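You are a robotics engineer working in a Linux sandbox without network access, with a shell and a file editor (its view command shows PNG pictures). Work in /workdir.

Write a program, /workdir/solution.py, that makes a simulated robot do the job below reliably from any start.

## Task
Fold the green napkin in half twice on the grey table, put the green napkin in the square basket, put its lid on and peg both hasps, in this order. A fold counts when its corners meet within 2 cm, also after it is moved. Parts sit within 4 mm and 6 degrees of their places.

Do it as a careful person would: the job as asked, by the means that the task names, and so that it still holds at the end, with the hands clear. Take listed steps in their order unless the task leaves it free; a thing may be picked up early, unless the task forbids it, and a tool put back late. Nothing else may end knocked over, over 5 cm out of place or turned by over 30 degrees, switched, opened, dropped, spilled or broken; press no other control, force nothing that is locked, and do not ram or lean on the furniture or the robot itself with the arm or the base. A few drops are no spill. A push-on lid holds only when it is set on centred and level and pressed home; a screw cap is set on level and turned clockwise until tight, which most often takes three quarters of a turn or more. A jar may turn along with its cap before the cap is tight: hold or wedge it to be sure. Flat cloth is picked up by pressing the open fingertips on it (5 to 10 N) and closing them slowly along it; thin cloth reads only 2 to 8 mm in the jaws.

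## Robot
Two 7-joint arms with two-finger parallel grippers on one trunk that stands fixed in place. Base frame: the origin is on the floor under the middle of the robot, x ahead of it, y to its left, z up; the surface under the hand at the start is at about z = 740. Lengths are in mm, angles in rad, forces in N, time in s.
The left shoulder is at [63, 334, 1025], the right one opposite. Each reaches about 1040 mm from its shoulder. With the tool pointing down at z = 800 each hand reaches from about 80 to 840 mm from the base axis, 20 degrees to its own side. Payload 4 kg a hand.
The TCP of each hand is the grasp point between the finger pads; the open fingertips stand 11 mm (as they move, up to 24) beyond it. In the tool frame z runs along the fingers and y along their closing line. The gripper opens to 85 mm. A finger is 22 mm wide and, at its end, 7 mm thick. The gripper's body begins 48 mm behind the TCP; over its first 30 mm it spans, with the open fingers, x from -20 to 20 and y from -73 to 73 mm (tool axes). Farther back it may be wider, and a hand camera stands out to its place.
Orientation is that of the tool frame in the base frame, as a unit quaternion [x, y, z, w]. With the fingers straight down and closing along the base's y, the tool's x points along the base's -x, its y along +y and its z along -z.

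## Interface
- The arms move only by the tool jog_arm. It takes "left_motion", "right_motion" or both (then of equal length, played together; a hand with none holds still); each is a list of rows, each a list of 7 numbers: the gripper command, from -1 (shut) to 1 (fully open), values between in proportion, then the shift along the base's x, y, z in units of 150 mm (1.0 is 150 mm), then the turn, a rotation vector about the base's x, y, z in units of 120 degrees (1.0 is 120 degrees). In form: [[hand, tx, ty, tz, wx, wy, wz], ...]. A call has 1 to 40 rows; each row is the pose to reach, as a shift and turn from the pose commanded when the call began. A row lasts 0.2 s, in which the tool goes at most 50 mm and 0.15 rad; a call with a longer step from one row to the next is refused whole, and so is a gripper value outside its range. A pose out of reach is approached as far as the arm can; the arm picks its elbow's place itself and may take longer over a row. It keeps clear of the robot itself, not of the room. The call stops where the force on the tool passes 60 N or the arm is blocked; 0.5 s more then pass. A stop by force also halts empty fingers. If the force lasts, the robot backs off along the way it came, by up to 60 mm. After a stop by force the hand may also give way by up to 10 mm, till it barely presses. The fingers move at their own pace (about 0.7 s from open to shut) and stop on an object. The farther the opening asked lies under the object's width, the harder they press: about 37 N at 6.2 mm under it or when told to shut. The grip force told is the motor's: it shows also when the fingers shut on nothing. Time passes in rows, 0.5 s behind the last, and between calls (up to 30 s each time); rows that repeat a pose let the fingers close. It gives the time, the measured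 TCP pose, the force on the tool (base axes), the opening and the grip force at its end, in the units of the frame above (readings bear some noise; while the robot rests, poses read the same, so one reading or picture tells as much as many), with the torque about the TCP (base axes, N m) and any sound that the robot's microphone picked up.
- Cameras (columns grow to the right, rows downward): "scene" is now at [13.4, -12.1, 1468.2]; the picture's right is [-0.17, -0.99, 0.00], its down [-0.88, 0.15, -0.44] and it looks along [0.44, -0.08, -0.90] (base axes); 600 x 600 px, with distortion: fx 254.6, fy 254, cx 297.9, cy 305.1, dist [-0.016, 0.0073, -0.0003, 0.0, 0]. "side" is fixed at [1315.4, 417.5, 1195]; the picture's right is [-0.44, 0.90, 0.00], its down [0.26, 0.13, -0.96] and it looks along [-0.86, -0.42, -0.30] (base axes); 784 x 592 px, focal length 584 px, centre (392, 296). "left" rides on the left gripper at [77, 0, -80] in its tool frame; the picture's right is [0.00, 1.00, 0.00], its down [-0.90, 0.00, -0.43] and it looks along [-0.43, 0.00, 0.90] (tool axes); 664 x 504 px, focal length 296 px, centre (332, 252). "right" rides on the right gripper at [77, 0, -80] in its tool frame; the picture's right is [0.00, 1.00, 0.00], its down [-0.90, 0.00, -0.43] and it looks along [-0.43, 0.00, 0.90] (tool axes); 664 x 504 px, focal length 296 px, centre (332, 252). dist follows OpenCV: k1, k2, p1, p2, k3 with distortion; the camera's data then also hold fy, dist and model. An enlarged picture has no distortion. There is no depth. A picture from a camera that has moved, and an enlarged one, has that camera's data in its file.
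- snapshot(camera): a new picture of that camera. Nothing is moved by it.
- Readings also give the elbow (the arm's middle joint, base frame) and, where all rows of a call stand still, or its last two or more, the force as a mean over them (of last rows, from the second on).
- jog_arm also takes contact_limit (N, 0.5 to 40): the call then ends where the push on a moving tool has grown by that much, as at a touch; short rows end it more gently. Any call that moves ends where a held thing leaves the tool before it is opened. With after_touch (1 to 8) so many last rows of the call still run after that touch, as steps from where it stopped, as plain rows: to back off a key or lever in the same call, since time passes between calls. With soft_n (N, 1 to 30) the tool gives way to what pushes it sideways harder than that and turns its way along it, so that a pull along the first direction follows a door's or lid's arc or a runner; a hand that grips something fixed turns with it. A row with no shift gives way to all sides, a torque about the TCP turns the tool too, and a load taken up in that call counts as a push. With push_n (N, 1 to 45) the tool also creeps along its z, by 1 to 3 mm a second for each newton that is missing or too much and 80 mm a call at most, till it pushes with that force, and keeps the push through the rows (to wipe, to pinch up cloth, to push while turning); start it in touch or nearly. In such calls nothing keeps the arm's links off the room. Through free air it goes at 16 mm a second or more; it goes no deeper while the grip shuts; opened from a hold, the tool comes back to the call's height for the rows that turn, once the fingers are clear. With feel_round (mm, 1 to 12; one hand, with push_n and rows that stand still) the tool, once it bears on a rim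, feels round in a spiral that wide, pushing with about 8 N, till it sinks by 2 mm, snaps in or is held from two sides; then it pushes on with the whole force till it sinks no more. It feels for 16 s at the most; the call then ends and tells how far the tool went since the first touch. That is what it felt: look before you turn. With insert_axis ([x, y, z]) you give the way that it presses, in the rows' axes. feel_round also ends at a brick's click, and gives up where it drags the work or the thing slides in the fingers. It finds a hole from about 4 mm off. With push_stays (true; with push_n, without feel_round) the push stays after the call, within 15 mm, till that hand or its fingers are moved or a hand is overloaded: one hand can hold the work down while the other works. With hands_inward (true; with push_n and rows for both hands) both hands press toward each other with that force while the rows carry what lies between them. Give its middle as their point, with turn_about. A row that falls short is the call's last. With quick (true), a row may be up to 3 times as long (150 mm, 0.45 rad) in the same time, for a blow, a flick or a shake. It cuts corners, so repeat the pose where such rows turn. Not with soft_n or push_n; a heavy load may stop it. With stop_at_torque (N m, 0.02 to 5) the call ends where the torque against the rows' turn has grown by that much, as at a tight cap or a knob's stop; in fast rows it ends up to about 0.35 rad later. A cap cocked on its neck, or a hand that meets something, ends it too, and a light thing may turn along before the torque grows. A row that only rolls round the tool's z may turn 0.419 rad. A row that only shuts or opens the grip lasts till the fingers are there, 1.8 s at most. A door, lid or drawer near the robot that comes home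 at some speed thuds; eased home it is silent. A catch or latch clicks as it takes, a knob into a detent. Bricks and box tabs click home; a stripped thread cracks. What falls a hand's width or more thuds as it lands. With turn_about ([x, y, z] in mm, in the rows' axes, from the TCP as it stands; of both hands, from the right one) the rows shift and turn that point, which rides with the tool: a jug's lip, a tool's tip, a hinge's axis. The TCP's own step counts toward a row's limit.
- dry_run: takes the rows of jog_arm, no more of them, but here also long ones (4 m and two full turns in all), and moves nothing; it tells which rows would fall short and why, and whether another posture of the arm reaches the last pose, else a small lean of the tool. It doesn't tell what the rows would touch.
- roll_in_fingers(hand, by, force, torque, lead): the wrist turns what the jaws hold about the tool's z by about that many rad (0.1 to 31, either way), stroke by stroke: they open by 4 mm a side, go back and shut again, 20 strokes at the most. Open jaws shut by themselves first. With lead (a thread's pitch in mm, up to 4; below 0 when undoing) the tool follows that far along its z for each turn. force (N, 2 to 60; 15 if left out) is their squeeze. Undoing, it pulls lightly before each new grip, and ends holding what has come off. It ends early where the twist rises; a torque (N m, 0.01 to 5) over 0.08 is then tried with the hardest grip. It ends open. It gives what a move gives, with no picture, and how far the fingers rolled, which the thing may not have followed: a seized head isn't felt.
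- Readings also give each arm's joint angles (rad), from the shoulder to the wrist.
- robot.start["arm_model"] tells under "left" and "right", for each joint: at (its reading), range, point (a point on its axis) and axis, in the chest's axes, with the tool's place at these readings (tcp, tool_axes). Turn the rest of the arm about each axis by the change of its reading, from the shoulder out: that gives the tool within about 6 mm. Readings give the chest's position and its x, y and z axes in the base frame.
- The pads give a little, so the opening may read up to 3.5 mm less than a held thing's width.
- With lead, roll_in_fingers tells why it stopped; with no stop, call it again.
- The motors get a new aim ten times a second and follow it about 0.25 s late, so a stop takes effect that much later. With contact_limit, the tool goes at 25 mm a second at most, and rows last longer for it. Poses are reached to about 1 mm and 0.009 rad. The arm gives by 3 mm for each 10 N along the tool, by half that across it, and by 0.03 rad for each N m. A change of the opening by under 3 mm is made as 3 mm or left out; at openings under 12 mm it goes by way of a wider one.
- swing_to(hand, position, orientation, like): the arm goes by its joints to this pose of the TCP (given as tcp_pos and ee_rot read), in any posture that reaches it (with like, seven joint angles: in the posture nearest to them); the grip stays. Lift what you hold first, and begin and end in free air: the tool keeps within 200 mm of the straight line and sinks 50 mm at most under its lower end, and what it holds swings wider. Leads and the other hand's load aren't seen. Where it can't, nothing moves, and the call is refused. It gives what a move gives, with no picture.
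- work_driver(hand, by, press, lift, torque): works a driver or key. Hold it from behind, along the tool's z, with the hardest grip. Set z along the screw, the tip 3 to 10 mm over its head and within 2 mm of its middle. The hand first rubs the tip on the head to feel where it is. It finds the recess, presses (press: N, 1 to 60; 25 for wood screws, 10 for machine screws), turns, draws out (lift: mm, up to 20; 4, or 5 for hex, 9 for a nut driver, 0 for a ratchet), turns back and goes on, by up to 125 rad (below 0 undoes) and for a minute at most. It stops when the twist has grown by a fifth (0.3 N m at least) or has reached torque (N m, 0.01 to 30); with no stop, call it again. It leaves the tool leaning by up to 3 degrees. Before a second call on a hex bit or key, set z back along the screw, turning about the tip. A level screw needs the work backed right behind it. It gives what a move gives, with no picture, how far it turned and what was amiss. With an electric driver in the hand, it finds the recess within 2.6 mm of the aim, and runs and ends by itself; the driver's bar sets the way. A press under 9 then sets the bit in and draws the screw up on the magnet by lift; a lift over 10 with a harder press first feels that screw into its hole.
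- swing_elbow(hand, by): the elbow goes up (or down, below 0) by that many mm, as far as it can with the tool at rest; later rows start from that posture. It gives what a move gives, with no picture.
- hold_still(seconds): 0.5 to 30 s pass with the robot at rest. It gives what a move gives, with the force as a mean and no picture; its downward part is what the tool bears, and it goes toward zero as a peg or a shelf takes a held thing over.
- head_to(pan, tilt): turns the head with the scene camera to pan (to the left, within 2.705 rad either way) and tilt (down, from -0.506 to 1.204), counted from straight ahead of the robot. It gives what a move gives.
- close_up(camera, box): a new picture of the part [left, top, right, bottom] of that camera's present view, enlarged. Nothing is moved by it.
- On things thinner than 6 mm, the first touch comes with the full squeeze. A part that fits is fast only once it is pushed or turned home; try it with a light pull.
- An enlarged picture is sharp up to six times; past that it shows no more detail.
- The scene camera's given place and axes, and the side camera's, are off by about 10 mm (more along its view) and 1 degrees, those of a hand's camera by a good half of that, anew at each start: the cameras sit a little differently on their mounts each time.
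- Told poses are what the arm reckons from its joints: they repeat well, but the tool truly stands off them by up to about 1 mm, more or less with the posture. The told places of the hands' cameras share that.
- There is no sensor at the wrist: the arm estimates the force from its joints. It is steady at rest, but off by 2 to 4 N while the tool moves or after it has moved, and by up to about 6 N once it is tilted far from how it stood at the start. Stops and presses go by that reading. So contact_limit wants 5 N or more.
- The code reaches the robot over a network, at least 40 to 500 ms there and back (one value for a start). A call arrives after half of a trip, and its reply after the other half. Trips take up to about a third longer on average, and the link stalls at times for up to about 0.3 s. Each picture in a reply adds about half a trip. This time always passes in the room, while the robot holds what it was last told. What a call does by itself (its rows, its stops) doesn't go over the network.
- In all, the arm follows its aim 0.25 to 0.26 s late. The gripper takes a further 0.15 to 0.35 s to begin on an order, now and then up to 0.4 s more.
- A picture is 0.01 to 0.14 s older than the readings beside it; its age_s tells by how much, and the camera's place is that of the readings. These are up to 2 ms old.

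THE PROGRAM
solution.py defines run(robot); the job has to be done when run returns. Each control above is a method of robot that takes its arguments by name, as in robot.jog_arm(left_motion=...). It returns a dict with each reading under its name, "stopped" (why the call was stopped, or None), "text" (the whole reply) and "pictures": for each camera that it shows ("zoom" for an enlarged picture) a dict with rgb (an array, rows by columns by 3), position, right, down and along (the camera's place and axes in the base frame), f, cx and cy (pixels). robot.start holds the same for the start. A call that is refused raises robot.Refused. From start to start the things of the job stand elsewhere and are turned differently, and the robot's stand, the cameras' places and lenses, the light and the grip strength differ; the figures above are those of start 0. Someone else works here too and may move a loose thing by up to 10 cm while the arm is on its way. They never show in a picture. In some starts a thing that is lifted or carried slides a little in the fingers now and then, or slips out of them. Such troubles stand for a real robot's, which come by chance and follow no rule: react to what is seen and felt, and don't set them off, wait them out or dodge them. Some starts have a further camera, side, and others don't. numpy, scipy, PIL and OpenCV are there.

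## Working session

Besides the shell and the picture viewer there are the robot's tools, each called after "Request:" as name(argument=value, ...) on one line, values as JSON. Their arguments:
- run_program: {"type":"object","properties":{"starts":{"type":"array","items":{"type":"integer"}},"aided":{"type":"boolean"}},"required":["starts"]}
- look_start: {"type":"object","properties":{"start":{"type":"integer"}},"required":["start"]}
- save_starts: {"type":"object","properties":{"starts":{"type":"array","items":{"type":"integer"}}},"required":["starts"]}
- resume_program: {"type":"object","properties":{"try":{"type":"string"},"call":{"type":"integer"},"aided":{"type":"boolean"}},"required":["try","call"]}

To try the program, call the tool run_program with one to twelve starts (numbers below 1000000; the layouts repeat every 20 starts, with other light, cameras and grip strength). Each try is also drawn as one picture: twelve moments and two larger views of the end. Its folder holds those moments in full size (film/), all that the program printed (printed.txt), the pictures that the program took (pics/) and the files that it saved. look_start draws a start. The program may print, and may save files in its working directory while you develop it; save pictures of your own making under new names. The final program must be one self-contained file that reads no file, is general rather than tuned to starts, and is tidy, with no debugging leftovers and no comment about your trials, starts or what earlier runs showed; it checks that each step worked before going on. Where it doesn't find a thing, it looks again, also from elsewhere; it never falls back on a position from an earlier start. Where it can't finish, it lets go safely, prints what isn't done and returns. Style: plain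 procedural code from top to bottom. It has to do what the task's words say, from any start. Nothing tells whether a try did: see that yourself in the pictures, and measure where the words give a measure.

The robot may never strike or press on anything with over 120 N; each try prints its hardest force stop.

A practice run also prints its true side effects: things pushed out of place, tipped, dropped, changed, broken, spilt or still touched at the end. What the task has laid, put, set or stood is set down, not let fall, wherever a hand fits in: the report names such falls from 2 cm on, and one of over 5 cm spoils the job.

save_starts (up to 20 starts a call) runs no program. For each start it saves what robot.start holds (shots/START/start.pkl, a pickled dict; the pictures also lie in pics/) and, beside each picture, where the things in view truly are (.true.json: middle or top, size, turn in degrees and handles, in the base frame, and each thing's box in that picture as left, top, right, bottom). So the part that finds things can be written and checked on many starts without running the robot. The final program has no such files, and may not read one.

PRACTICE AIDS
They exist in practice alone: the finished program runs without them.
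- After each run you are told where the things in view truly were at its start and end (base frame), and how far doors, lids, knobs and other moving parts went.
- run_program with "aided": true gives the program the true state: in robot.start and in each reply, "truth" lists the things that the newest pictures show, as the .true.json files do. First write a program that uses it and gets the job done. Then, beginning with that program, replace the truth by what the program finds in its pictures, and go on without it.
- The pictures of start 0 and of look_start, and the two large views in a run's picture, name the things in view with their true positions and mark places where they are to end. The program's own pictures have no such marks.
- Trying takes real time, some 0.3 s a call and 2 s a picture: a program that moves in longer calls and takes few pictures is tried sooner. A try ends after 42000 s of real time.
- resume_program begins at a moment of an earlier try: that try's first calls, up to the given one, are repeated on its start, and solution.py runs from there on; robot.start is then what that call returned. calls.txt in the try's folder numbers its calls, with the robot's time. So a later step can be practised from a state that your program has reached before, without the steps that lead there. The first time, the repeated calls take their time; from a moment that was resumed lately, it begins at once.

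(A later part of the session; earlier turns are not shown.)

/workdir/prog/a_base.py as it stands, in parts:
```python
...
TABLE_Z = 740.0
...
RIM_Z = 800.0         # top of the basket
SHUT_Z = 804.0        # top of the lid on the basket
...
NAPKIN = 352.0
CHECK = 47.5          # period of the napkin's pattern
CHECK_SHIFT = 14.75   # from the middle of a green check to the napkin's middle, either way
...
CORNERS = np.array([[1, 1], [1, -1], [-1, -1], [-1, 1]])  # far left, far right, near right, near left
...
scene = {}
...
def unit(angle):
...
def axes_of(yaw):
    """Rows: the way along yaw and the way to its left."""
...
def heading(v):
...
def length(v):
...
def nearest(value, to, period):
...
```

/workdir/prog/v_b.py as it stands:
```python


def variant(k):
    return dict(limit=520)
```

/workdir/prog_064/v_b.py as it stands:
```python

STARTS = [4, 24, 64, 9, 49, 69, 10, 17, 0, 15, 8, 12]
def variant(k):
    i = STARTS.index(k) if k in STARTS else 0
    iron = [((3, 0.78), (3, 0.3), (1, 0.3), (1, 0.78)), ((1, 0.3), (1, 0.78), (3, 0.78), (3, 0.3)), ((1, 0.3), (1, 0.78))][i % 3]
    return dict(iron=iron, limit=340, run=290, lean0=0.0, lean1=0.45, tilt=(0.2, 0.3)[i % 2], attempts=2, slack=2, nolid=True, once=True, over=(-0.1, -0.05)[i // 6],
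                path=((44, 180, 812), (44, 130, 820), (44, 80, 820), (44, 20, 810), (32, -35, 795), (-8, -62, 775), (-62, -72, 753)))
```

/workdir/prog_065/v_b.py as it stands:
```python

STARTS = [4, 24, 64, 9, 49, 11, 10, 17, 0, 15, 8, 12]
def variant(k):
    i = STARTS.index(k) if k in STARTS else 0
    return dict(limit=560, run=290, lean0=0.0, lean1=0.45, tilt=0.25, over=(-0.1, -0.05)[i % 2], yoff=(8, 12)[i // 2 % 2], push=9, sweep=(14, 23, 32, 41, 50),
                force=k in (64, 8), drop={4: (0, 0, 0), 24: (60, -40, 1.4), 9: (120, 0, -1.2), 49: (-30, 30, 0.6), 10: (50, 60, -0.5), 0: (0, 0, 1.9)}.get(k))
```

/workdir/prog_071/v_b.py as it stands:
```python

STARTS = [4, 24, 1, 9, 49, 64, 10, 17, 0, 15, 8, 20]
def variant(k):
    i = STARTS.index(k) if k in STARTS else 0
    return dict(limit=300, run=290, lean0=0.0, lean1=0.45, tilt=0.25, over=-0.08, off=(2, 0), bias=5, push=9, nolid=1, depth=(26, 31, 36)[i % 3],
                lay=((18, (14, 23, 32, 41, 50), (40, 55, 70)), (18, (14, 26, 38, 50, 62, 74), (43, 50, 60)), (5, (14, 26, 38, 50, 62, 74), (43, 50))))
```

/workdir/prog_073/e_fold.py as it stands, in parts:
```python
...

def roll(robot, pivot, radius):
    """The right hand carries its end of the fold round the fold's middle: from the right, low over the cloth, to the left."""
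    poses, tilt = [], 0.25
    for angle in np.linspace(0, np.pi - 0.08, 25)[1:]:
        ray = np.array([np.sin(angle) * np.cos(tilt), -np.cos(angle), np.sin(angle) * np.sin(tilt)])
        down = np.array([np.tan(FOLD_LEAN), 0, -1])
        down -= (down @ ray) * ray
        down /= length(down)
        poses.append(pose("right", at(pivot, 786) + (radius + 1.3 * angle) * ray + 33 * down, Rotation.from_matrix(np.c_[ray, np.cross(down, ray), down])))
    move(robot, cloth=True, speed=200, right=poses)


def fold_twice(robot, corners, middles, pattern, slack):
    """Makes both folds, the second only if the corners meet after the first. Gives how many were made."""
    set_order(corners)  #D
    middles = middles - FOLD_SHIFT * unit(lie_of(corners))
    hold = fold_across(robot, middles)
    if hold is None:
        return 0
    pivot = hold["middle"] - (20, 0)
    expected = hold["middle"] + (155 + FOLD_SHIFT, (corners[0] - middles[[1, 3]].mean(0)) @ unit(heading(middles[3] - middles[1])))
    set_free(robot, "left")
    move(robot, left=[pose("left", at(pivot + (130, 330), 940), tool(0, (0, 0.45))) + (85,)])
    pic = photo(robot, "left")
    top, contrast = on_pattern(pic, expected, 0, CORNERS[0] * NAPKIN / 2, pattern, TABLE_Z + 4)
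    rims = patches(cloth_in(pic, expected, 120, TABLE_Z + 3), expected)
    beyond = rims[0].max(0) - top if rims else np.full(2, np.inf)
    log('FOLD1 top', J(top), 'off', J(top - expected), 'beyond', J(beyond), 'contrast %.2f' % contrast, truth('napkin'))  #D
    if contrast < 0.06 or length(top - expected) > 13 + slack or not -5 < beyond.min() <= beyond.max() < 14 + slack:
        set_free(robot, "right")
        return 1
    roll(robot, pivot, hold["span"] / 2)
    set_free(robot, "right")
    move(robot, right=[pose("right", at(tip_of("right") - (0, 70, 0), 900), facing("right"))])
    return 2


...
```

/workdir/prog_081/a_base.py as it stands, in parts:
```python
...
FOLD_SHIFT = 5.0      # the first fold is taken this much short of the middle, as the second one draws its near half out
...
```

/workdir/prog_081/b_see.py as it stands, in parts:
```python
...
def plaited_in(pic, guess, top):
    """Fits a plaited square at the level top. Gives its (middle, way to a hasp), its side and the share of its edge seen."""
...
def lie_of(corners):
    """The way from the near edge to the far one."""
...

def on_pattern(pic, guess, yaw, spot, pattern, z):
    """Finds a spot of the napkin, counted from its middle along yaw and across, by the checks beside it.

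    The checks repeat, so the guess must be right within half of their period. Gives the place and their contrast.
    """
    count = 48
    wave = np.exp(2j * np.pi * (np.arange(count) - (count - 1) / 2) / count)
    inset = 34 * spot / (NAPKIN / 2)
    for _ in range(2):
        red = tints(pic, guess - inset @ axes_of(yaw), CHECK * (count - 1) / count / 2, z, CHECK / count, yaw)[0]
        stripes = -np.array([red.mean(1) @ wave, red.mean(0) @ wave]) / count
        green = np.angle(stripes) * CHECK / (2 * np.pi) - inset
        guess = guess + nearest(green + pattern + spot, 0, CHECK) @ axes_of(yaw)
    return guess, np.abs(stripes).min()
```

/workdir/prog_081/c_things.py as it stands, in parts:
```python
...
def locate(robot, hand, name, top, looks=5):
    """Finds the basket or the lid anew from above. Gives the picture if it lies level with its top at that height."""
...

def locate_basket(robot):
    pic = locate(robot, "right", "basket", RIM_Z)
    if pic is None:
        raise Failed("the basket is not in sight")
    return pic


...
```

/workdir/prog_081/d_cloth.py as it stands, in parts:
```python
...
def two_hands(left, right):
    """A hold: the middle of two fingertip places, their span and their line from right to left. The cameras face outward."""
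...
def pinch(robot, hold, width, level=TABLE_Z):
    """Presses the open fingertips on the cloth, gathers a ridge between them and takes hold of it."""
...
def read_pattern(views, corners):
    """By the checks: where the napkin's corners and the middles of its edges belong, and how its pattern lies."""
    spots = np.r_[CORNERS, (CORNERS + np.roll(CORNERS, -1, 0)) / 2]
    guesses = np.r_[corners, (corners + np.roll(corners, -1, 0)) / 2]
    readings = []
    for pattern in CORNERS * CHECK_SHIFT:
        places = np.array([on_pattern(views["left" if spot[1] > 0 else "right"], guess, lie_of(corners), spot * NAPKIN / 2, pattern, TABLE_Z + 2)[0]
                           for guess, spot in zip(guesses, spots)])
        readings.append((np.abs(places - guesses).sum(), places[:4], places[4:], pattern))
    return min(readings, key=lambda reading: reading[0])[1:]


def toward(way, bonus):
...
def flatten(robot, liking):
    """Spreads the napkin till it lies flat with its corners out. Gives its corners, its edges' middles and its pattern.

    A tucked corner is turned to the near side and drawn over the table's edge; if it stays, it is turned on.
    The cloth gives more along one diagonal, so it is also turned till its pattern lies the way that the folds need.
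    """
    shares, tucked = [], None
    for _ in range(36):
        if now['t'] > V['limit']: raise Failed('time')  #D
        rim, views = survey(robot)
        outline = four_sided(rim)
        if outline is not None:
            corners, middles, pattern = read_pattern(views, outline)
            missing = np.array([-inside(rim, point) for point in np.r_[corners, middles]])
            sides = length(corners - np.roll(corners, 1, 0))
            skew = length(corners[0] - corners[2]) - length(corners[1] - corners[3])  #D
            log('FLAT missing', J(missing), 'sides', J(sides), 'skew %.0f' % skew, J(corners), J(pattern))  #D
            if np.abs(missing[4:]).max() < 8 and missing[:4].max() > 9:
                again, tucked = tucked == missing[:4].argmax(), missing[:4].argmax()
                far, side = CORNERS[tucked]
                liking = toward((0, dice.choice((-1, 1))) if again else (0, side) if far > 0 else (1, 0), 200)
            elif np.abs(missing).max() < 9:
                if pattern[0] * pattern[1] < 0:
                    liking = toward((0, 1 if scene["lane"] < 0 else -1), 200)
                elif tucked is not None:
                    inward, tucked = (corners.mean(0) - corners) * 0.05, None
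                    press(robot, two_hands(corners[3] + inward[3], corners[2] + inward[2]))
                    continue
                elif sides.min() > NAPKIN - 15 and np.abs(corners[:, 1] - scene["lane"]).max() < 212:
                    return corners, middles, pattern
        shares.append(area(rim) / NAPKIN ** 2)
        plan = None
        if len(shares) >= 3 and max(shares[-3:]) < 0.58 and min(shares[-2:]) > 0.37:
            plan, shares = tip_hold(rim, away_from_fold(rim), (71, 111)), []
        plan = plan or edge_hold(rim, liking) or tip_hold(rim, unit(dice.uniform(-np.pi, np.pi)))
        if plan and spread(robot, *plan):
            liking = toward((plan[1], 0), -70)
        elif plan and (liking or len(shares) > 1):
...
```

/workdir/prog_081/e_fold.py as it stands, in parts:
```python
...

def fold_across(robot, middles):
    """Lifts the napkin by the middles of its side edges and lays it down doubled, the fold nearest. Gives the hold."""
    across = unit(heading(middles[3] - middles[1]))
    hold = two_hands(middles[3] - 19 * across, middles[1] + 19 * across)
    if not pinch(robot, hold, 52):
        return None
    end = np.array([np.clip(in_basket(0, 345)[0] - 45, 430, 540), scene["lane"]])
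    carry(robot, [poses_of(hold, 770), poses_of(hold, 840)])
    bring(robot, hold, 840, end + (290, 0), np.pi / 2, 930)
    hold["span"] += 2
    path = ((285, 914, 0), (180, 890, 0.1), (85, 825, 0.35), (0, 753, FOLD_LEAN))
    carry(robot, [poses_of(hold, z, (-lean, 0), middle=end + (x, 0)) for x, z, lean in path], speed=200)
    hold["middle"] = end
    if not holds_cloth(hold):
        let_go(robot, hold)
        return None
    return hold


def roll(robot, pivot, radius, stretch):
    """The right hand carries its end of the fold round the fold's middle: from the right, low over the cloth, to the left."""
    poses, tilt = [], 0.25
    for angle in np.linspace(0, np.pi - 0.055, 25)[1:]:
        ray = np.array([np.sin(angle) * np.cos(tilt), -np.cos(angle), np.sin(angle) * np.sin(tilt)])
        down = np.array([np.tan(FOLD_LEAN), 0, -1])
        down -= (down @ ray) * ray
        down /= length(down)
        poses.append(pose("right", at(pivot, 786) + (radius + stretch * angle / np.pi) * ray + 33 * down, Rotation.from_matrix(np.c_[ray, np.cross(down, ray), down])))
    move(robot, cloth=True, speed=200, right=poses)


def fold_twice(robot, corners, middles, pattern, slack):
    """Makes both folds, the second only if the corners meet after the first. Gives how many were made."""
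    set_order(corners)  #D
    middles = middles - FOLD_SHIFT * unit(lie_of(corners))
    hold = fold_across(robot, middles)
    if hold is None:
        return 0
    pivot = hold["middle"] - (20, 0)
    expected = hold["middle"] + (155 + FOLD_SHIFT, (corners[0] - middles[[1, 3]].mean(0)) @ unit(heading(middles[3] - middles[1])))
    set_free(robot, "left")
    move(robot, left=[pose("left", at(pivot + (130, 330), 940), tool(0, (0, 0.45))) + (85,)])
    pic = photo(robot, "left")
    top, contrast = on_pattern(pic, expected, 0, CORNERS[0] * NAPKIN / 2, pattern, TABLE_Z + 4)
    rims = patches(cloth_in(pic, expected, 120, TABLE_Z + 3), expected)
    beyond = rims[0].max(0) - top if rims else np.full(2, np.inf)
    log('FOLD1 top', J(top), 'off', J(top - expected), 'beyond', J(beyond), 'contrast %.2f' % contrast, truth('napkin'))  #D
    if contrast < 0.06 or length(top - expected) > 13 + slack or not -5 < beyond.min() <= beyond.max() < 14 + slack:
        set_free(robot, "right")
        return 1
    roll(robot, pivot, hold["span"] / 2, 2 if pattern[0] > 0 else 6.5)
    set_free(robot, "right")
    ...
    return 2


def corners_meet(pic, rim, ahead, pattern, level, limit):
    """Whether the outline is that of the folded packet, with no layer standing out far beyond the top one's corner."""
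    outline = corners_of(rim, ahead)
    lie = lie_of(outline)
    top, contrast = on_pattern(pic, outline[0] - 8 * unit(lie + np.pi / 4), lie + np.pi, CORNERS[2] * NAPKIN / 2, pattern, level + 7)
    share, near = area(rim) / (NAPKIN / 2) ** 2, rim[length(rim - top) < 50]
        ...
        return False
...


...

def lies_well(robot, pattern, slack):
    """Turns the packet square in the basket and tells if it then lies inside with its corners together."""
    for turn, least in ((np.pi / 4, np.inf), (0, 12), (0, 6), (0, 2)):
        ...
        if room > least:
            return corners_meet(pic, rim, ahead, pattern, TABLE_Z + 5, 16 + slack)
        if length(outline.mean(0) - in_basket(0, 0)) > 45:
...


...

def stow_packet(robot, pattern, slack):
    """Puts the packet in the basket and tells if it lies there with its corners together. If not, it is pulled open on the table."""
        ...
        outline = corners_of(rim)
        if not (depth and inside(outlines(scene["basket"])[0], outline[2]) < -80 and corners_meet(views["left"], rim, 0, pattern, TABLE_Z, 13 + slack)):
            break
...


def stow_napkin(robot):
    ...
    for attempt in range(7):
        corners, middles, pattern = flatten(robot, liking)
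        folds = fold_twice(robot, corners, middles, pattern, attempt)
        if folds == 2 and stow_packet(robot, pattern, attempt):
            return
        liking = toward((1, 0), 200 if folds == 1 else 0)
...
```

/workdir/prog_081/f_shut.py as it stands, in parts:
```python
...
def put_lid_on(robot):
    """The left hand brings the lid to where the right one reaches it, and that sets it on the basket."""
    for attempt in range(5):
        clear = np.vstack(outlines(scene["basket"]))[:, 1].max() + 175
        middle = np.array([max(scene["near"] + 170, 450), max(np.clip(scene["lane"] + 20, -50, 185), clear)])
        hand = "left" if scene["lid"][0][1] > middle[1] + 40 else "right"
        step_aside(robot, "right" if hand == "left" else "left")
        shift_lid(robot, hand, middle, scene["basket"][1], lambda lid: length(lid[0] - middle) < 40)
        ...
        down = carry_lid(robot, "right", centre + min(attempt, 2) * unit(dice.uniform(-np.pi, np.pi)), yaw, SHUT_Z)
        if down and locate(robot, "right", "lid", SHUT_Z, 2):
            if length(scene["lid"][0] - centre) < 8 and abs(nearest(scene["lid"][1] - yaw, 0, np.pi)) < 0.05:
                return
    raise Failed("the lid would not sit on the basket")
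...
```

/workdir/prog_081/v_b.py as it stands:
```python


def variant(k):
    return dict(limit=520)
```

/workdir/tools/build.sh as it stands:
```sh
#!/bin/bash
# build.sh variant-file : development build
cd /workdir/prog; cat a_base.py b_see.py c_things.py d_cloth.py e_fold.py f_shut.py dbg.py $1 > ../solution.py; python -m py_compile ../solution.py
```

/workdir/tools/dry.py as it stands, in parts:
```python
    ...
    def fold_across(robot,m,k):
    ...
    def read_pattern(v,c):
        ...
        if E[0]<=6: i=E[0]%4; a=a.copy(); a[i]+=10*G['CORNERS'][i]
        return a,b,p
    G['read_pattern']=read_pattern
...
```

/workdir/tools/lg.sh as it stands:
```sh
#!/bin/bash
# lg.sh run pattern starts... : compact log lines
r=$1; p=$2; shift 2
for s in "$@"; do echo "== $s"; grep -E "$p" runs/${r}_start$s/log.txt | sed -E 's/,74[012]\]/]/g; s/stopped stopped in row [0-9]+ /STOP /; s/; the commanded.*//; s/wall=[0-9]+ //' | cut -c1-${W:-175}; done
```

```bash
cd /workdir && cat > /tmp/ed.py <<'EOF'
import re
files={n:open(f'/workdir/prog/{n}.py').read() for n in ('a_base','b_see','c_things','d_cloth','e_fold','f_shut')}
def sub(n,a,b):
    assert files[n].count(a)==1,(n,a,files[n].count(a))
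    files[n]=files[n].replace(a,b)
sub('b_see','def on_pattern(pic, guess, yaw, spot, pattern, z):','def on_pattern(pic, guess, yaw, spot, z, pattern=(1, 1)):')
sub('b_see','''    The checks repeat, so the guess must be right within half of their period. Gives the place and their contrast.
''','''    pattern tells on which side of a green check the napkin's middle lies. The checks repeat, so the guess
    must be right within half of their period. Gives the place and the checks' contrast.
''')
sub('b_see','nearest(green + pattern + spot, 0, CHECK)','nearest(green + CHECK_SHIFT * np.array(pattern) + spot, 0, CHECK)')
sub('d_cloth','for pattern in CORNERS * CHECK_SHIFT:','for pattern in CORNERS:')
sub('d_cloth','spot * NAPKIN / 2, pattern, TABLE_Z + 2)[0]','spot * NAPKIN / 2, TABLE_Z + 2, pattern)[0]')
sub('d_cloth','''Gives its corners, its edges' middles and its pattern.
''','''Gives its corners and its edges' middles.
''')
sub('d_cloth','''    The cloth gives more along one diagonal, so it is also turned till its pattern lies the way that the folds need.
''','''    The cloth does not drape alike in all directions, so it is also turned till its pattern lies the way that folds best.
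''')
sub('d_cloth','''                if pattern[0] * pattern[1] < 0:
                    liking = toward((0, 1 if scene["lane"] < 0 else -1), 200)
''','''                if pattern.min() < 0:
                    liking = toward((0, pattern[0]), 200)
''')
sub('d_cloth','sides.min() > NAPKIN - 15','sides.min() > NAPKIN - 12')
sub('d_cloth','return corners, middles, pattern','return corners, middles')
sub('e_fold','''def fold_across(robot, middles):
    """Lifts the napkin by the middles of its side edges and lays it down doubled, the fold nearest. Gives the hold."""
    across = unit(heading(middles[3] - middles[1]))
    hold = two_hands(middles[3] - 19 * across, middles[1] + 19 * across)
    if not pinch(robot, hold, 52):
''','''def fold_across(robot, middles, attempt):
    """Lifts the napkin by the middles of its side edges and lays it down doubled, the fold nearest. Gives the hold.

    It takes hold a little short of the middle, as the second fold draws the near half out, and differently at each attempt.
    """
    across, back = axes_of(heading(middles[3] - middles[1]))
    middles = middles + (4 - 3 * (attempt % 3)) * back
    hold = two_hands(middles[3] - 19 * across, middles[1] + 19 * across)
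    if not pinch(robot, hold, 52 - 7 * (attempt % 3)):
''')
sub('e_fold','def roll(robot, pivot, radius, stretch):','def roll(robot, pivot, radius):')
sub('e_fold','np.pi - 0.055, 25','np.pi - 0.07, 25')
sub('e_fold','(radius + stretch * angle / np.pi)','(radius + 1.1 * angle)')
sub('e_fold','def fold_twice(robot, corners, middles, pattern, slack):','def fold_twice(robot, corners, middles, attempt):')
sub('e_fold','''    middles = middles - FOLD_SHIFT * unit(lie_of(corners))
    hold = fold_across(robot, middles)
''','''    hold = fold_across(robot, middles, attempt)
''')
sub('e_fold','(155 + FOLD_SHIFT, ','(157, ')
sub('e_fold','CORNERS[0] * NAPKIN / 2, pattern, TABLE_Z + 4)','CORNERS[0] * NAPKIN / 2, TABLE_Z + 4)')
sub('e_fold','length(top - expected) > 13 + slack or not -5 < beyond.min() <= beyond.max() < 14 + slack:','length(top - expected) > 12 + attempt or not -5 < beyond.min() <= beyond.max() < 12 + attempt:')
sub('e_fold','roll(robot, pivot, hold["span"] / 2, 2 if pattern[0] > 0 else 6.5)','roll(robot, pivot, hold["span"] / 2)')
sub('e_fold','def corners_meet(pic, rim, ahead, pattern, level, limit):','def corners_meet(pic, rim, ahead, level, limit):')
sub('e_fold','CORNERS[2] * NAPKIN / 2, pattern, level + 7)','CORNERS[2] * NAPKIN / 2, level + 7)')
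sub('e_fold','def lies_well(robot, pattern, slack):','def lies_well(robot, slack):')
sub('e_fold','corners_meet(pic, rim, ahead, pattern, TABLE_Z + 5, 16 + slack)','corners_meet(pic, rim, ahead, TABLE_Z + 5, 16 + slack)')
sub('e_fold','def stow_packet(robot, pattern, slack):','def stow_packet(robot, slack):')
sub('e_fold','corners_meet(views["left"], rim, 0, pattern, TABLE_Z, 13 + slack)','corners_meet(views["left"], rim, 0, TABLE_Z, 13 + slack)')
sub('e_fold','lies_well(robot, pattern, slack):\n            return True','lies_well(robot, slack):\n            return True')
sub('e_fold','''        corners, middles, pattern = flatten(robot, liking)
        folds = fold_twice(robot, corners, middles, pattern, attempt)
        if folds == 2 and stow_packet(robot, pattern, attempt):
''','''        folds = fold_twice(robot, *flatten(robot, liking), attempt)
        if folds == 2 and stow_packet(robot, attempt):
''')
sub('f_shut','''    """The left hand brings the lid to where the right one reaches it, and that sets it on the basket."""
    for attempt in range(5):
''','''    """The left hand brings the lid to where the right one reaches it, and that sets it on the basket.

    A lid that rides on the rim is nearer to the camera, and so looks larger than the basket did.
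    """
    for attempt in range(8):
''')
sub('f_shut','''        locate_basket(robot)
        centre, yaw = scene["basket"]
''','''        pic = locate_basket(robot)
        (centre, yaw), side, _ = plaited_in(pic, scene["basket"][0], RIM_Z)
''')
sub('f_shut','''        if down and locate(robot, "right", "lid", SHUT_Z, 2):
            if length(scene["lid"][0] - centre) < 8 and abs(nearest(scene["lid"][1] - yaw, 0, np.pi)) < 0.05:
''','''        pic = down and locate(robot, "right", "lid", SHUT_Z, 2)
        if pic and plaited_in(pic, scene["lid"][0], SHUT_Z)[1] < side + 1.6:
            if length(scene["lid"][0] - centre) < 12 and abs(nearest(scene["lid"][1] - yaw, 0, np.pi)) < 0.05:
''')
for n,t in files.items(): open(f'/workdir/prog/{n}.py','w').write(t)
EOF
python /tmp/ed.py && sed -i 's/        return a,b,p$/        return a,b,(np.array([1,1]) if E[0]>3 else p)/' tools/dry.py && tools/build.sh v_b.py && python tools/dry.py 0 1 5 12 19 && grep -n "pattern" prog/[def]_*.py | head -20
```

```text
0 t=409 done 3 lane 23 []
1 t=407 done 3 lane 74 []
5 t=408 done 3 lane -28 []
12 t=416 done 3 lane 149 []
19 t=396 done 3 lane -98 []
prog/d_cloth.py:244:def read_pattern(views, corners):
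prog/d_cloth.py:245:    """By the checks: where the napkin's corners and the middles of its edges belong, and how its pattern lies."""
prog/d_cloth.py:249:    for pattern in CORNERS:
prog/d_cloth.py:250:        places = np.array([on_pattern(views["left" if spot[1] > 0 else "right"], guess, lie_of(corners), spot * NAPKIN / 2, TABLE_Z + 2, pattern)[0]
prog/d_cloth.py:252:        readings.append((np.abs(places - guesses).sum(), places[:4], places[4:], pattern))
prog/d_cloth.py:264:    The cloth does not drape alike in all directions, so it is also turned till its pattern lies the way that folds best.
prog/d_cloth.py:272:            corners, middles, pattern = read_pattern(views, outline)
prog/d_cloth.py:276:            log('FLAT missing', J(missing), 'sides', J(sides), 'skew %.0f' % skew, J(corners), J(pattern))  #D
prog/d_cloth.py:282:                if pattern.min() < 0:
prog/d_cloth.py:283:                    liking = toward((0, pattern[0]), 200)
prog/e_fold.py:57:    top, contrast = on_pattern(pic, expected, 0, CORNERS[0] * NAPKIN / 2, TABLE_Z + 4)
prog/e_fold.py:74:    top, contrast = on_pattern(pic, outline[0] - 8 * unit(lie + np.pi / 4), lie + np.pi, CORNERS[2] * NAPKIN / 2, level + 7)
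```

```bash
cd /workdir && sed -i 's/limit=520/limit=700/' prog/v_b.py && tools/build.sh v_b.py && cp -r prog prog_082
```

```text
(no output)
```

Request:
run_program(starts=[200,201,202,203,204,205,206,207,208,209,210,211], aided=true)

```text
start 200: the program ran to its end; ended at 412 s after 218 calls; force stops 0; side effects: none; picture: runs/082_start200/film.png
truly, at the start (base frame, mm): green napkin middle [549.0, -29.0, 759.0], its own corners [[519.0, -17.0, 741.0], [460.0, -105.0, 741.0], [591.0, -159.0, 741.0], [664.0, 84.0, 741.0]], 33% lying open; grey table top [635.0, -140.0, 740.0], turned -90.0 degrees; square basket top [550.0, -334.0, 745.0], turned -77.0 degrees; plaited basket middle [550.0, -334.0, 770.0], turned -77.0 degrees; plaited lid middle [472.0, 316.0, 759.0], turned -21.0 degrees; basket peg middle [317.0, -258.0, 760.0], turned -106.0 degrees; basket peg middle [328.0, -425.0, 760.0], turned -88.0 degrees; folded blue t-shirt middle [481.0, -605.0, 771.0], turned -89.0 degrees; folded blue t-shirt middle [480.0, -613.0, 750.0], turned -91.0 degrees
truly, at the end (base frame, mm): green napkin middle [554.0, -334.0, 747.0], its own corners [[617.0, -236.0, 753.0], [614.0, -232.0, 749.0], [617.0, -233.0, 749.0], [618.0, -235.0, 748.0]], 26% lying open; grey table top [635.0, -140.0, 740.0], turned -90.0 degrees; square basket top [550.0, -338.0, 745.0], turned -77.0 degrees; plaited basket middle [550.0, -338.0, 770.0], turned -77.0 degrees; plaited lid middle [551.0, -338.0, 811.0], turned -78.0 degrees; basket peg middle [419.0, -367.0, 801.0], turned -132.0 degrees; basket peg middle [682.0, -308.0, 801.0], turned 35.0 degrees; folded blue t-shirt middle [481.0, -605.0, 771.0], turned -89.0 degrees; folded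 blue t-shirt middle [480.0, -613.0, 750.0], turned -91.0 degrees

start 201: the program ran to its end; ended at 377 s after 198 calls; force stops 0; side effects: none; picture: runs/082_start201/film.png
truly, at the start (base frame, mm): green napkin middle [577.0, 64.0, 759.0], its own corners [[541.0, 78.0, 741.0], [473.0, -6.0, 773.0], [640.0, -43.0, 741.0], [623.0, 178.0, 741.0]], 30% lying open; grey table top [635.0, -90.0, 740.0], turned -90.0 degrees; square basket top [571.0, -274.0, 745.0], turned -82.0 degrees; plaited basket middle [571.0, -274.0, 770.0], turned -82.0 degrees; plaited lid middle [495.0, 358.0, 759.0], turned 107.0 degrees; basket peg middle [336.0, -244.0, 760.0], turned -100.0 degrees; basket peg middle [335.0, -392.0, 760.0], turned -70.0 degrees; folded blue t-shirt middle [481.0, -555.0, 771.0], turned -89.0 degrees; folded blue t-shirt middle [480.0, -563.0, 750.0], turned -91.0 degrees
truly, at the end (base frame, mm): green napkin middle [576.0, -272.0, 747.0], its own corners [[646.0, -178.0, 754.0], [641.0, -175.0, 750.0], [644.0, -176.0, 750.0], [648.0, -178.0, 749.0]], 26% lying open; grey table top [635.0, -90.0, 740.0], turned -90.0 degrees; square basket top [570.0, -277.0, 745.0], turned -82.0 degrees; plaited basket middle [570.0, -277.0, 770.0], turned -82.0 degrees; plaited lid middle [568.0, -277.0, 811.0], turned 98.0 degrees; basket peg middle [436.0, -295.0, 801.0], turned -111.0 degrees; basket peg middle [703.0, -259.0, 801.0], turned -48.0 degrees; folded blue t-shirt middle [481.0, -555.0, 771.0], turned -89.0 degrees; folded blue t-shirt middle [480.0, -563.0, 750.0], turned -91.0 degrees

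start 202: the program ran to its end; ended at 408 s after 210 calls; force stops 0; side effects: none; picture: runs/082_start202/film.png
truly, at the start (base frame, mm): green napkin middle [503.0, -96.0, 760.0], its own corners [[466.0, -87.0, 741.0], [404.0, -176.0, 768.0], [572.0, -212.0, 741.0], [565.0, -17.0, 741.0]], 30% lying open; grey table top [585.0, -190.0, 740.0], turned -90.0 degrees; square basket top [474.0, -359.0, 745.0], turned 178.0 degrees; plaited basket middle [474.0, -359.0, 770.0], turned 178.0 degrees; plaited lid middle [437.0, 256.0, 759.0], turned -118.0 degrees; basket peg middle [293.0, -307.0, 760.0], turned -96.0 degrees; basket peg middle [299.0, -487.0, 760.0], turned -54.0 degrees; folded blue t-shirt middle [431.0, -655.0, 771.0], turned -89.0 degrees; folded blue t-shirt middle [430.0, -663.0, 750.0], turned -91.0 degrees
truly, at the end (base frame, mm): green napkin middle [474.0, -357.0, 747.0], its own corners [[559.0, -274.0, 749.0], [557.0, -271.0, 747.0], [557.0, -271.0, 747.0], [560.0, -275.0, 746.0]], 26% lying open; grey table top [585.0, -190.0, 740.0], turned -90.0 degrees; square basket top [470.0, -359.0, 745.0], turned 179.0 degrees; plaited basket middle [470.0, -359.0, 770.0], turned 179.0 degrees; plaited lid middle [469.0, -358.0, 811.0], turned -1.0 degrees; basket peg middle [472.0, -223.0, 801.0], turned -82.0 degrees; basket peg middle [468.0, -494.0, 801.0], turned -81.0 degrees; folded blue t-shirt middle [431.0, -655.0, 771.0], turned -89.0 degrees; folded blue t-shirt middle [430.0, -663.0, 750.0], turned -91.0 degrees

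start 203: the program ran to its end; ended at 480 s after 235 calls; force stops 0; side effects: none; picture: runs/082_start203/film.png
truly, at the start (base frame, mm): green napkin middle [521.0, 63.0, 760.0], its own corners [[479.0, 77.0, 741.0], [425.0, 8.0, 741.0], [584.0, -25.0, 741.0], [581.0, 173.0, 741.0]], 32% lying open; grey table top [585.0, -90.0, 740.0], turned -90.0 degrees; square basket top [500.0, -277.0, 745.0], turned -84.0 degrees; plaited basket middle [500.0, -277.0, 770.0], turned -84.0 degrees; plaited lid middle [429.0, 355.0, 759.0], turned -77.0 degrees; basket peg middle [278.0, -239.0, 760.0], turned -99.0 degrees; basket peg middle [301.0, -356.0, 760.0], turned -96.0 degrees; folded blue t-shirt middle [431.0, -555.0, 771.0], turned -89.0 degrees; folded blue t-shirt middle [430.0, -563.0, 750.0], turned -91.0 degrees; small yellow t-shirt middle [793.0, -581.0, 772.0], its own corners (two of the hem, then the upper outer ends) [[714.0, -586.0, 741.0], [786.0, -577.0, 741.0], [842.0, -679.0, 741.0], [738.0, -504.0, 741.0]], the middle of its top edge [877.0, -603.0, 745.0], 20% lying open
truly, at the end (base frame, mm): green napkin middle [503.0, -276.0, 749.0], its own corners [[569.0, -182.0, 752.0], [549.0, -233.0, 755.0], [568.0, -176.0, 749.0], [573.0, -184.0, 750.0]], 25% lying open; grey table top [585.0, -90.0, 740.0], turned -90.0 degrees; square basket top [500.0, -279.0, 745.0], turned -84.0 degrees; plaited basket middle [500.0, -279.0, 770.0], turned -84.0 degrees; plaited lid middle [501.0, -278.0, 811.0], turned -84.0 degrees; basket peg middle [365.0, -293.0, 801.0], turned -115.0 degrees; basket peg middle [634.0, -264.0, 801.0], turned -91.0 degrees; folded blue t-shirt middle [431.0, -555.0, 771.0], turned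 -89.0 degrees; folded blue t-shirt middle [430.0, -563.0, 750.0], turned -91.0 degrees

start 204: the program ran to its end; ended at 466 s after 218 calls; force stops 0; side effects: none; picture: runs/082_start204/film.png
truly, at the start (base frame, mm): green napkin middle [530.0, -9.0, 758.0], its own corners [[501.0, 0.0, 741.0], [434.0, -81.0, 741.0], [612.0, -126.0, 741.0], [640.0, 124.0, 741.0]], 37% lying open; grey table top [635.0, -90.0, 740.0], turned -90.0 degrees; square basket top [572.0, -274.0, 745.0], turned -7.0 degrees; plaited basket middle [572.0, -274.0, 770.0], turned -7.0 degrees; plaited lid middle [464.0, 422.0, 759.0], turned -149.0 degrees; basket peg middle [333.0, -222.0, 760.0], turned -105.0 degrees; basket peg middle [326.0, -348.0, 760.0], turned -72.0 degrees; folded blue t-shirt middle [481.0, -555.0, 771.0], turned -89.0 degrees; folded blue t-shirt middle [480.0, -563.0, 750.0], turned -91.0 degrees
truly, at the end (base frame, mm): green napkin middle [579.0, -278.0, 747.0], its own corners [[666.0, -200.0, 753.0], [666.0, -196.0, 749.0], [674.0, -205.0, 750.0], [675.0, -206.0, 749.0]], 26% lying open; grey table top [635.0, -90.0, 740.0], turned -90.0 degrees; square basket top [572.0, -278.0, 745.0], turned -7.0 degrees; plaited basket middle [572.0, -278.0, 770.0], turned -7.0 degrees; plaited lid middle [571.0, -279.0, 811.0], turned -7.0 degrees; basket peg middle [588.0, -143.0, 801.0], turned 49.0 degrees; basket peg middle [555.0, -412.0, 801.0], turned -85.0 degrees; folded blue t-shirt middle [481.0, -555.0, 771.0], turned -89.0 degrees; folded blue t-shirt middle [480.0, -563.0, 750.0], turned -91.0 degrees

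start 205: the program ran to its end; ended at 742 s after 336 calls; force stops 0; side effects: none; picture: runs/082_start205/film.png
truly, at the start (base frame, mm): green napkin middle [636.0, -99.0, 762.0], its own corners [[593.0, -81.0, 741.0], [535.0, -171.0, 769.0], [680.0, -165.0, 741.0], [667.0, -22.0, 741.0]], 27% lying open; grey table top [685.0, -190.0, 740.0], turned -90.0 degrees; square basket top [611.0, -371.0, 745.0], turned -95.0 degrees; plaited basket middle [611.0, -371.0, 770.0], turned -95.0 degrees; plaited lid middle [538.0, 281.0, 759.0], turned -93.0 degrees; basket peg middle [406.0, -317.0, 760.0], turned -92.0 degrees; basket peg middle [367.0, -448.0, 760.0], turned -85.0 degrees; folded blue t-shirt middle [531.0, -655.0, 771.0], turned -89.0 degrees; folded blue t-shirt middle [530.0, -663.0, 750.0], turned -91.0 degrees
truly, at the end (base frame, mm): green napkin middle [623.0, -379.0, 747.0], its own corners [[717.0, -308.0, 750.0], [712.0, -304.0, 748.0], [716.0, -304.0, 747.0], [717.0, -306.0, 746.0]], 26% lying open; grey table top [685.0, -190.0, 740.0], turned -90.0 degrees; square basket top [616.0, -383.0, 745.0], turned -98.0 degrees; plaited basket middle [616.0, -383.0, 770.0], turned -98.0 degrees; plaited lid middle [616.0, -383.0, 811.0], turned -98.0 degrees; basket peg middle [482.0, -365.0, 801.0], turned -101.0 degrees; basket peg middle [750.0, -402.0, 801.0], turned -77.0 degrees; folded blue t-shirt middle [531.0, -655.0, 771.0], turned -89.0 degrees; folded blue t-shirt middle [530.0, -663.0, 750.0], turned -91.0 degrees

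start 206: the program ran to its end; ended at 582 s after 288 calls; force stops 0; side effects: none; picture: runs/082_start206/film.png
truly, at the start (base frame, mm): green napkin middle [450.0, -59.0, 759.0], its own corners [[432.0, -29.0, 741.0], [350.0, -119.0, 741.0], [485.0, -195.0, 741.0], [565.0, 41.0, 741.0]], 35% lying open; grey table top [585.0, -140.0, 740.0], turned -90.0 degrees; square basket top [506.0, -315.0, 745.0], turned -84.0 degrees; plaited basket middle [506.0, -315.0, 770.0], turned -84.0 degrees; plaited lid middle [436.0, 302.0, 759.0], turned 58.0 degrees; basket peg middle [306.0, -303.0, 760.0], turned -115.0 degrees; basket peg middle [287.0, -444.0, 760.0], turned -89.0 degrees; folded blue t-shirt middle [431.0, -605.0, 771.0], turned -89.0 degrees; folded blue t-shirt middle [430.0, -613.0, 750.0], turned -91.0 degrees
truly, at the end (base frame, mm): green napkin middle [508.0, -311.0, 748.0], its own corners [[575.0, -216.0, 750.0], [570.0, -211.0, 750.0], [573.0, -217.0, 749.0], [578.0, -218.0, 749.0]], 26% lying open; grey table top [585.0, -140.0, 740.0], turned -90.0 degrees; square basket top [501.0, -316.0, 745.0], turned -83.0 degrees; plaited basket middle [501.0, -316.0, 770.0], turned -83.0 degrees; plaited lid middle [502.0, -315.0, 811.0], turned 97.0 degrees; basket peg middle [367.0, -332.0, 801.0], turned -117.0 degrees; basket peg middle [634.0, -298.0, 801.0], turned -117.0 degrees; folded blue t-shirt middle [431.0, -605.0, 771.0], turned -89.0 degrees; folded blue t-shirt middle [430.0, -613.0, 750.0], turned -91.0 degrees

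start 207: the program ran to its end; ended at 438 s after 207 calls; force stops 0; side effects: none; picture: runs/082_start207/film.png
truly, at the start (base frame, mm): green napkin middle [480.0, -50.0, 759.0], its own corners [[446.0, -35.0, 742.0], [374.0, -96.0, 741.0], [546.0, -135.0, 741.0], [570.0, 68.0, 741.0]], 36% lying open; grey table top [585.0, -190.0, 740.0], turned -90.0 degrees; square basket top [498.0, -365.0, 745.0], turned 178.0 degrees; plaited basket middle [498.0, -365.0, 770.0], turned 178.0 degrees; plaited lid middle [437.0, 277.0, 759.0], turned 145.0 degrees; basket peg middle [310.0, -307.0, 760.0], turned -127.0 degrees; basket peg middle [286.0, -498.0, 760.0], turned -88.0 degrees; folded blue t-shirt middle [431.0, -655.0, 771.0], turned -89.0 degrees; folded blue t-shirt middle [430.0, -663.0, 750.0], turned -91.0 degrees
truly, at the end (base frame, mm): green napkin middle [503.0, -366.0, 748.0], its own corners [[585.0, -282.0, 756.0], [582.0, -278.0, 752.0], [586.0, -280.0, 752.0], [592.0, -286.0, 751.0]], 26% lying open; grey table top [585.0, -190.0, 740.0], turned -90.0 degrees; square basket top [498.0, -366.0, 745.0], turned 178.0 degrees; plaited basket middle [498.0, -366.0, 770.0], turned 178.0 degrees; plaited lid middle [497.0, -366.0, 811.0], turned 178.0 degrees; basket peg middle [503.0, -231.0, 801.0], turned -43.0 degrees; basket peg middle [492.0, -500.0, 801.0], turned -71.0 degrees; folded blue t-shirt middle [431.0, -655.0, 771.0], turned -89.0 degrees; folded blue t-shirt middle [430.0, -663.0, 750.0], turned -91.0 degrees

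start 208: the program ran to its end; ended at 387 s after 180 calls; force stops 0; side effects: none; picture: runs/082_start208/film.png
truly, at the start (base frame, mm): green napkin middle [423.0, 21.0, 760.0], its own corners [[402.0, 35.0, 741.0], [327.0, -40.0, 741.0], [480.0, -101.0, 741.0], [542.0, 140.0, 741.0]], 34% lying open; grey table top [585.0, -140.0, 740.0], turned -90.0 degrees; square basket top [498.0, -323.0, 745.0], turned -98.0 degrees; plaited basket middle [498.0, -323.0, 770.0], turned -98.0 degrees; plaited lid middle [414.0, 309.0, 759.0], turned 168.0 degrees; basket peg middle [292.0, -280.0, 760.0], turned -106.0 degrees; basket peg middle [281.0, -406.0, 760.0], turned -83.0 degrees; folded blue t-shirt middle [431.0, -605.0, 771.0], turned -89.0 degrees; folded blue t-shirt middle [430.0, -613.0, 750.0], turned -91.0 degrees; small yellow t-shirt middle [793.0, -631.0, 772.0], its own corners (two of the hem, then the upper outer ends) [[714.0, -635.0, 741.0], [786.0, -627.0, 741.0], [842.0, -729.0, 741.0], [738.0, -554.0, 741.0]], the middle of its top edge [877.0, -653.0, 745.0], 20% lying open
truly, at the end (base frame, mm): green napkin middle [503.0, -323.0, 747.0], its own corners [[595.0, -253.0, 751.0], [594.0, -250.0, 748.0], [598.0, -251.0, 747.0], [601.0, -255.0, 746.0]], 26% lying open; grey table top [585.0, -140.0, 740.0], turned -90.0 degrees; square basket top [497.0, -326.0, 745.0], turned -98.0 degrees; plaited basket middle [497.0, -326.0, 770.0], turned -98.0 degrees; plaited lid middle [498.0, -327.0, 811.0], turned 81.0 degrees; basket peg middle [364.0, -307.0, 801.0], turned -94.0 degrees; basket peg middle [631.0, -346.0, 801.0], turned 149.0 degrees; folded blue t-shirt middle [431.0, -605.0, 771.0],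 turned -89.0 degrees; folded blue t-shirt middle [430.0, -613.0, 750.0], turned -91.0 degrees

start 209: the program ran to its end; ended at 419 s after 191 calls; force stops 0; side effects: none; picture: runs/082_start209/film.png
truly, at the start (base frame, mm): green napkin middle [568.0, 9.0, 759.0], its own corners [[525.0, 31.0, 741.0], [459.0, -59.0, 749.0], [600.0, -146.0, 741.0], [663.0, 107.0, 741.0]], 34% lying open; grey table top [635.0, -90.0, 740.0], turned -90.0 degrees; square basket top [577.0, -287.0, 745.0], turned -87.0 degrees; plaited basket middle [577.0, -287.0, 770.0], turned -87.0 degrees; plaited lid middle [487.0, 410.0, 759.0], turned -106.0 degrees; basket peg middle [343.0, -225.0, 760.0], turned -59.0 degrees; basket peg middle [358.0, -392.0, 760.0], turned -69.0 degrees; folded blue t-shirt middle [481.0, -555.0, 771.0], turned -89.0 degrees; folded blue t-shirt middle [480.0, -563.0, 750.0], turned -91.0 degrees
truly, at the end (base frame, mm): green napkin middle [582.0, -286.0, 747.0], its own corners [[662.0, -197.0, 751.0], [657.0, -195.0, 750.0], [655.0, -196.0, 749.0], [658.0, -199.0, 748.0]], 26% lying open; grey table top [635.0, -90.0, 740.0], turned -90.0 degrees; square basket top [577.0, -290.0, 745.0], turned -87.0 degrees; plaited basket middle [577.0, -290.0, 770.0], turned -87.0 degrees; plaited lid middle [577.0, -290.0, 811.0], turned -87.0 degrees; basket peg middle [441.0, -297.0, 801.0], turned -68.0 degrees; basket peg middle [711.0, -284.0, 801.0], turned -58.0 degrees; folded blue t-shirt middle [481.0, -555.0, 771.0], turned -89.0 degrees; folded blue t-shirt middle [480.0, -563.0, 750.0], turned -91.0 degrees

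start 210: the program ran to its end; ended at 548 s after 271 calls; force stops 0; side effects: none; picture: runs/082_start210/film.png
truly, at the start (base frame, mm): green napkin middle [570.0, 10.0, 757.0], its own corners [[535.0, 23.0, 741.0], [485.0, -81.0, 741.0], [668.0, -79.0, 741.0], [624.0, 110.0, 741.0]], 32% lying open; grey table top [635.0, -140.0, 740.0], turned -90.0 degrees; square basket top [564.0, -325.0, 745.0], turned -78.0 degrees; plaited basket middle [564.0, -325.0, 770.0], turned -78.0 degrees; plaited lid middle [449.0, 349.0, 759.0], turned 176.0 degrees; basket peg middle [341.0, -286.0, 760.0], turned -101.0 degrees; basket peg middle [325.0, -434.0, 760.0], turned -101.0 degrees; folded blue t-shirt middle [481.0, -605.0, 771.0], turned -89.0 degrees; folded blue t-shirt middle [480.0, -613.0, 750.0], turned -91.0 degrees
truly, at the end (base frame, mm): green napkin middle [575.0, -329.0, 748.0], its own corners [[643.0, -231.0, 752.0], [637.0, -229.0, 749.0], [641.0, -231.0, 749.0], [643.0, -232.0, 749.0]], 26% lying open; grey table top [635.0, -140.0, 740.0], turned -90.0 degrees; square basket top [565.0, -335.0, 745.0], turned -80.0 degrees; plaited basket middle [565.0, -335.0, 770.0], turned -80.0 degrees; plaited lid middle [565.0, -335.0, 811.0], turned 100.0 degrees; basket peg middle [432.0, -358.0, 801.0], turned -109.0 degrees; basket peg middle [698.0, -311.0, 801.0], turned -82.0 degrees; folded blue t-shirt middle [481.0, -605.0, 771.0], turned -89.0 degrees; folded blue t-shirt middle [480.0, -613.0, 750.0], turned -91.0 degrees

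start 211: the program ran to its end; ended at 509 s after 250 calls; force stops 0; side effects: none; picture: runs/082_start211/film.png
truly, at the start (base frame, mm): green napkin middle [510.0, 70.0, 760.0], its own corners [[474.0, 86.0, 741.0], [401.0, 12.0, 741.0], [566.0, -30.0, 746.0], [576.0, 137.0, 741.0]], 26% lying open; grey table top [585.0, -90.0, 740.0], turned -90.0 degrees; square basket top [527.0, -251.0, 745.0], turned 111.0 degrees; plaited basket middle [527.0, -251.0, 770.0], turned 111.0 degrees; plaited lid middle [437.0, 362.0, 759.0], turned 10.0 degrees; basket peg middle [292.0, -243.0, 760.0], turned -120.0 degrees; basket peg middle [286.0, -364.0, 760.0], turned -77.0 degrees; folded blue t-shirt middle [431.0, -555.0, 771.0], turned -89.0 degrees; folded blue t-shirt middle [430.0, -563.0, 750.0], turned -91.0 degrees
truly, at the end (base frame, mm): green napkin middle [534.0, -247.0, 747.0], its own corners [[585.0, -140.0, 751.0], [578.0, -137.0, 749.0], [579.0, -136.0, 748.0], [579.0, -141.0, 747.0]], 26% lying open; grey table top [585.0, -90.0, 740.0], turned -90.0 degrees; square basket top [529.0, -253.0, 745.0], turned 111.0 degrees; plaited basket middle [529.0, -253.0, 770.0], turned 111.0 degrees; plaited lid middle [529.0, -253.0, 811.0], turned 111.0 degrees; basket peg middle [403.0, -301.0, 801.0], turned -129.0 degrees; basket peg middle [655.0, -205.0, 801.0], turned -71.0 degrees; folded blue t-shirt middle [431.0, -555.0, 771.0], turned -89.0 degrees; folded blue t-shirt middle [430.0, -563.0, 750.0], turned -91.0 degrees
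```

```bash
cd /workdir && python tools/pat.py 082; W=230 tools/lg.sh 082 "FLAT|FOLD1|PACKET|SCOOP|HAULED|INSIDE|SLID|PRESS|HOLD" 203; ls runs/082_start203/*.jpg | tail -32 | xargs -n1 basename | tr '\n' ' '
```

```text
082:200 [1, 1] sk 0 12 [2,3,1][2,-2,2][10,-5,5] | S30:5.2 g4 | 6 [-1,2,1][-3,4,1][-1,-1,5]
082:201 [1, 1] sk 4 11 [1,4,2][-3,1,2][7,-3,6] | S30:4.4 g9 | 8 [-3,2,1][-6,4,1][-2,0,5]
082:202 [1, 1] sk 5 12 [1,3,1][-1,1,2][11,1,2] | S30:3.3 g22 | 5 [-3,4,1][-3,4,1][-1,1,3]
082:203 [1, 1] sk 0 53 [-2,15,-6][-27,-20,1][-6,28,-4] | S30:5.8 g5 | 60 [-5,9,-1][-31,-45,5][-5,3,2]
082:204 [1, 1] sk 12 15 [1,8,1][-8,13,1][0,11,6] | S30:3.1 g28 | 14 [-1,1,1][-10,10,0][-9,5,4]
082:205 [1, 1] sk 2 15 [0,1,1][-2,-3,2][11,-8,4] | S30:4.8 g5 | 7 [-2,3,1][-6,1,2][-1,-1,4]
082:206 [1, 1] sk 3 10 [-4,3,0][-6,8,1][4,6,3] | S30:3.5 g21 | 10 [-5,3,0][-6,8,1][-2,2,1]
082:207 [1, 1] sk 6 19 [-9,9,0][-2,1,0][9,4,2] | S30:2.7 g22 | 12 [-6,6,1][-9,8,1][-7,4,5]
082:208 [1, 1] sk 9 13 [-4,12,1][-5,6,2][3,4,4] | S30:4.8 g4 | 9 [-4,5,1][-8,4,2][-6,1,5]
082:209 [1, 1] sk 3 15 [-1,3,1][3,2,1][14,0,2] | S30:5.1 g6 | 7 [-3,3,1][-1,4,2][4,2,3]
082:210 [1, 1] sk 0 12 [3,3,2][1,1,3][10,0,6] | S30:2.8 g37 | 6 [-2,1,0][-4,4,0][0,1,3]
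082:211 [1, 1] sk 9 13 [2,9,1][1,5,2][12,3,3] | S30:4.7 g8 | 9 [1,5,1][-1,4,2][6,-1,4]
== 203
  66 HOLD ('left', 'right') [582,60] span 194 line 1.48 {'right'} 1.0
  99 HOLD ('left', 'right') [413,46] span 285 line 1.59 {'right'} -1.0
 128 HOLD ('left', 'right') [455,-44] span 314 line 3.19 {'left', 'right'} -1.0
 170 FLAT missing [6,15,1,0,1,0,0,1] sides [350,348,347,342] skew 1 [[634,224],[621,-124],[274,-109],[285,232]] [-1,-1]
 170 HOLD ('left', 'right') [445,-78] span 320 line 3.14 {'left', 'right'} -1.0
 207 HOLD ('left', 'right') [580,62] span 320 line 1.56 {'right'} 1.0
 237 FLAT missing [1,1,4,4,3,1,-1,0] sides [350,350,350,347] skew -7 [[712,239],[712,-111],[362,-104],[362,243]] [-1,1]
 237 HOLD ('left', 'right') [538,-70] span 316 line 3.12 {'left', 'right'} -1.0
 271 FLAT missing [4,0,1,8,0,0,4,0] sides [348,353,353,348] skew 1 [[639,238],[633,-115],[281,-106],[291,242]] [1,1]
 276 PRESS l [300.7,234.0,765.1] F[0,0,10] w0.0 g18 q7 -1.7 | r [289.5,-97.5,765.2] F[-1,-2,11] w0.0 g18 q7 -2.1
 279 FLAT missing [4,1,1,7,0,0,4,-1] sides [348,353,353,348] skew 0 [[638,238],[633,-115],[281,-106],[290,242]] [1,1]
 304 FOLD1 top [586,240] off [-1,-2] beyond [2,1] contrast 0.11 T [[560,-128],[579,-94],[585,236],[586,226]] top31
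 323 PACKET share 0.96 contrast 0.12 top [575,254] lie 0.03 tip -3 beyond [5,3] MEET 53/53 D[581,229,747] CBA [-2,15,-6] [-27,-20,1] [-6,28,-4]
 334 SCOOP 30 r [439.0,110.2,766.2] F[-1,-3,8] w5.8 g5 q7 -1.6
 346 HAULED r [507.6,-354.7,791.4] F[1,-3,0] w5.0 g4 q7 -0.4
 350 INSIDE room -4 lie 0.64 [24,-2] MEET 51/51 D[532,-163,752] CBA [-7,6,7] [-27,-39,1] [-10,9,6]
 356 SLID r [501.3,-278.2,757.9] F[3,-3,8] w86.0 g1 q7 -0.3
 360 INSIDE room 24 lie 0.05 [1,-1] MEET 60/60 D[573,-184,750] CBA [-5,9,-1] [-31,-45,5] [-5,3,2]
 360 PACKET share 0.97 contrast 0.12 top [567,-180] lie 0.15 tip 1 beyond [7,4] MEET 60/60 D[573,-184,750] CBA [-5,9,-1] [-31,-45,5] [-5,3,2]
p29_right_survey.jpg p30_left_survey.jpg p31_right_survey.jpg p32_left_survey.jpg p33_right_survey.jpg p34_left_fold_twice.jpg p35_right_look_down.jpg p36_left_survey.jpg p37_right_survey.jpg p38_right_look_down.jpg p39_right_look_down.jpg p40_left_look_down.jpg p41_left_look_down.jpg p42_left_look_down.jpg p43_right_look_down.jpg p44_right_look_down.jpg p45_right_look_down.jpg p46_right_look_down.jpg p47_right_look_down.jpg p48_right_look_down.jpg p49_right_look_down.jpg p50_right_look_down.jpg p51_right_look_down.jpg p52_right_look_down.jpg p53_right_look_down.jpg p54_right_overhole.jpg p55_right_look_down.jpg p56_right_look_down.jpg p57_right_look_down.jpg p58_right_look_down.jpg p59_right_overhole.jpg p60_right_look_down.jpg 
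```

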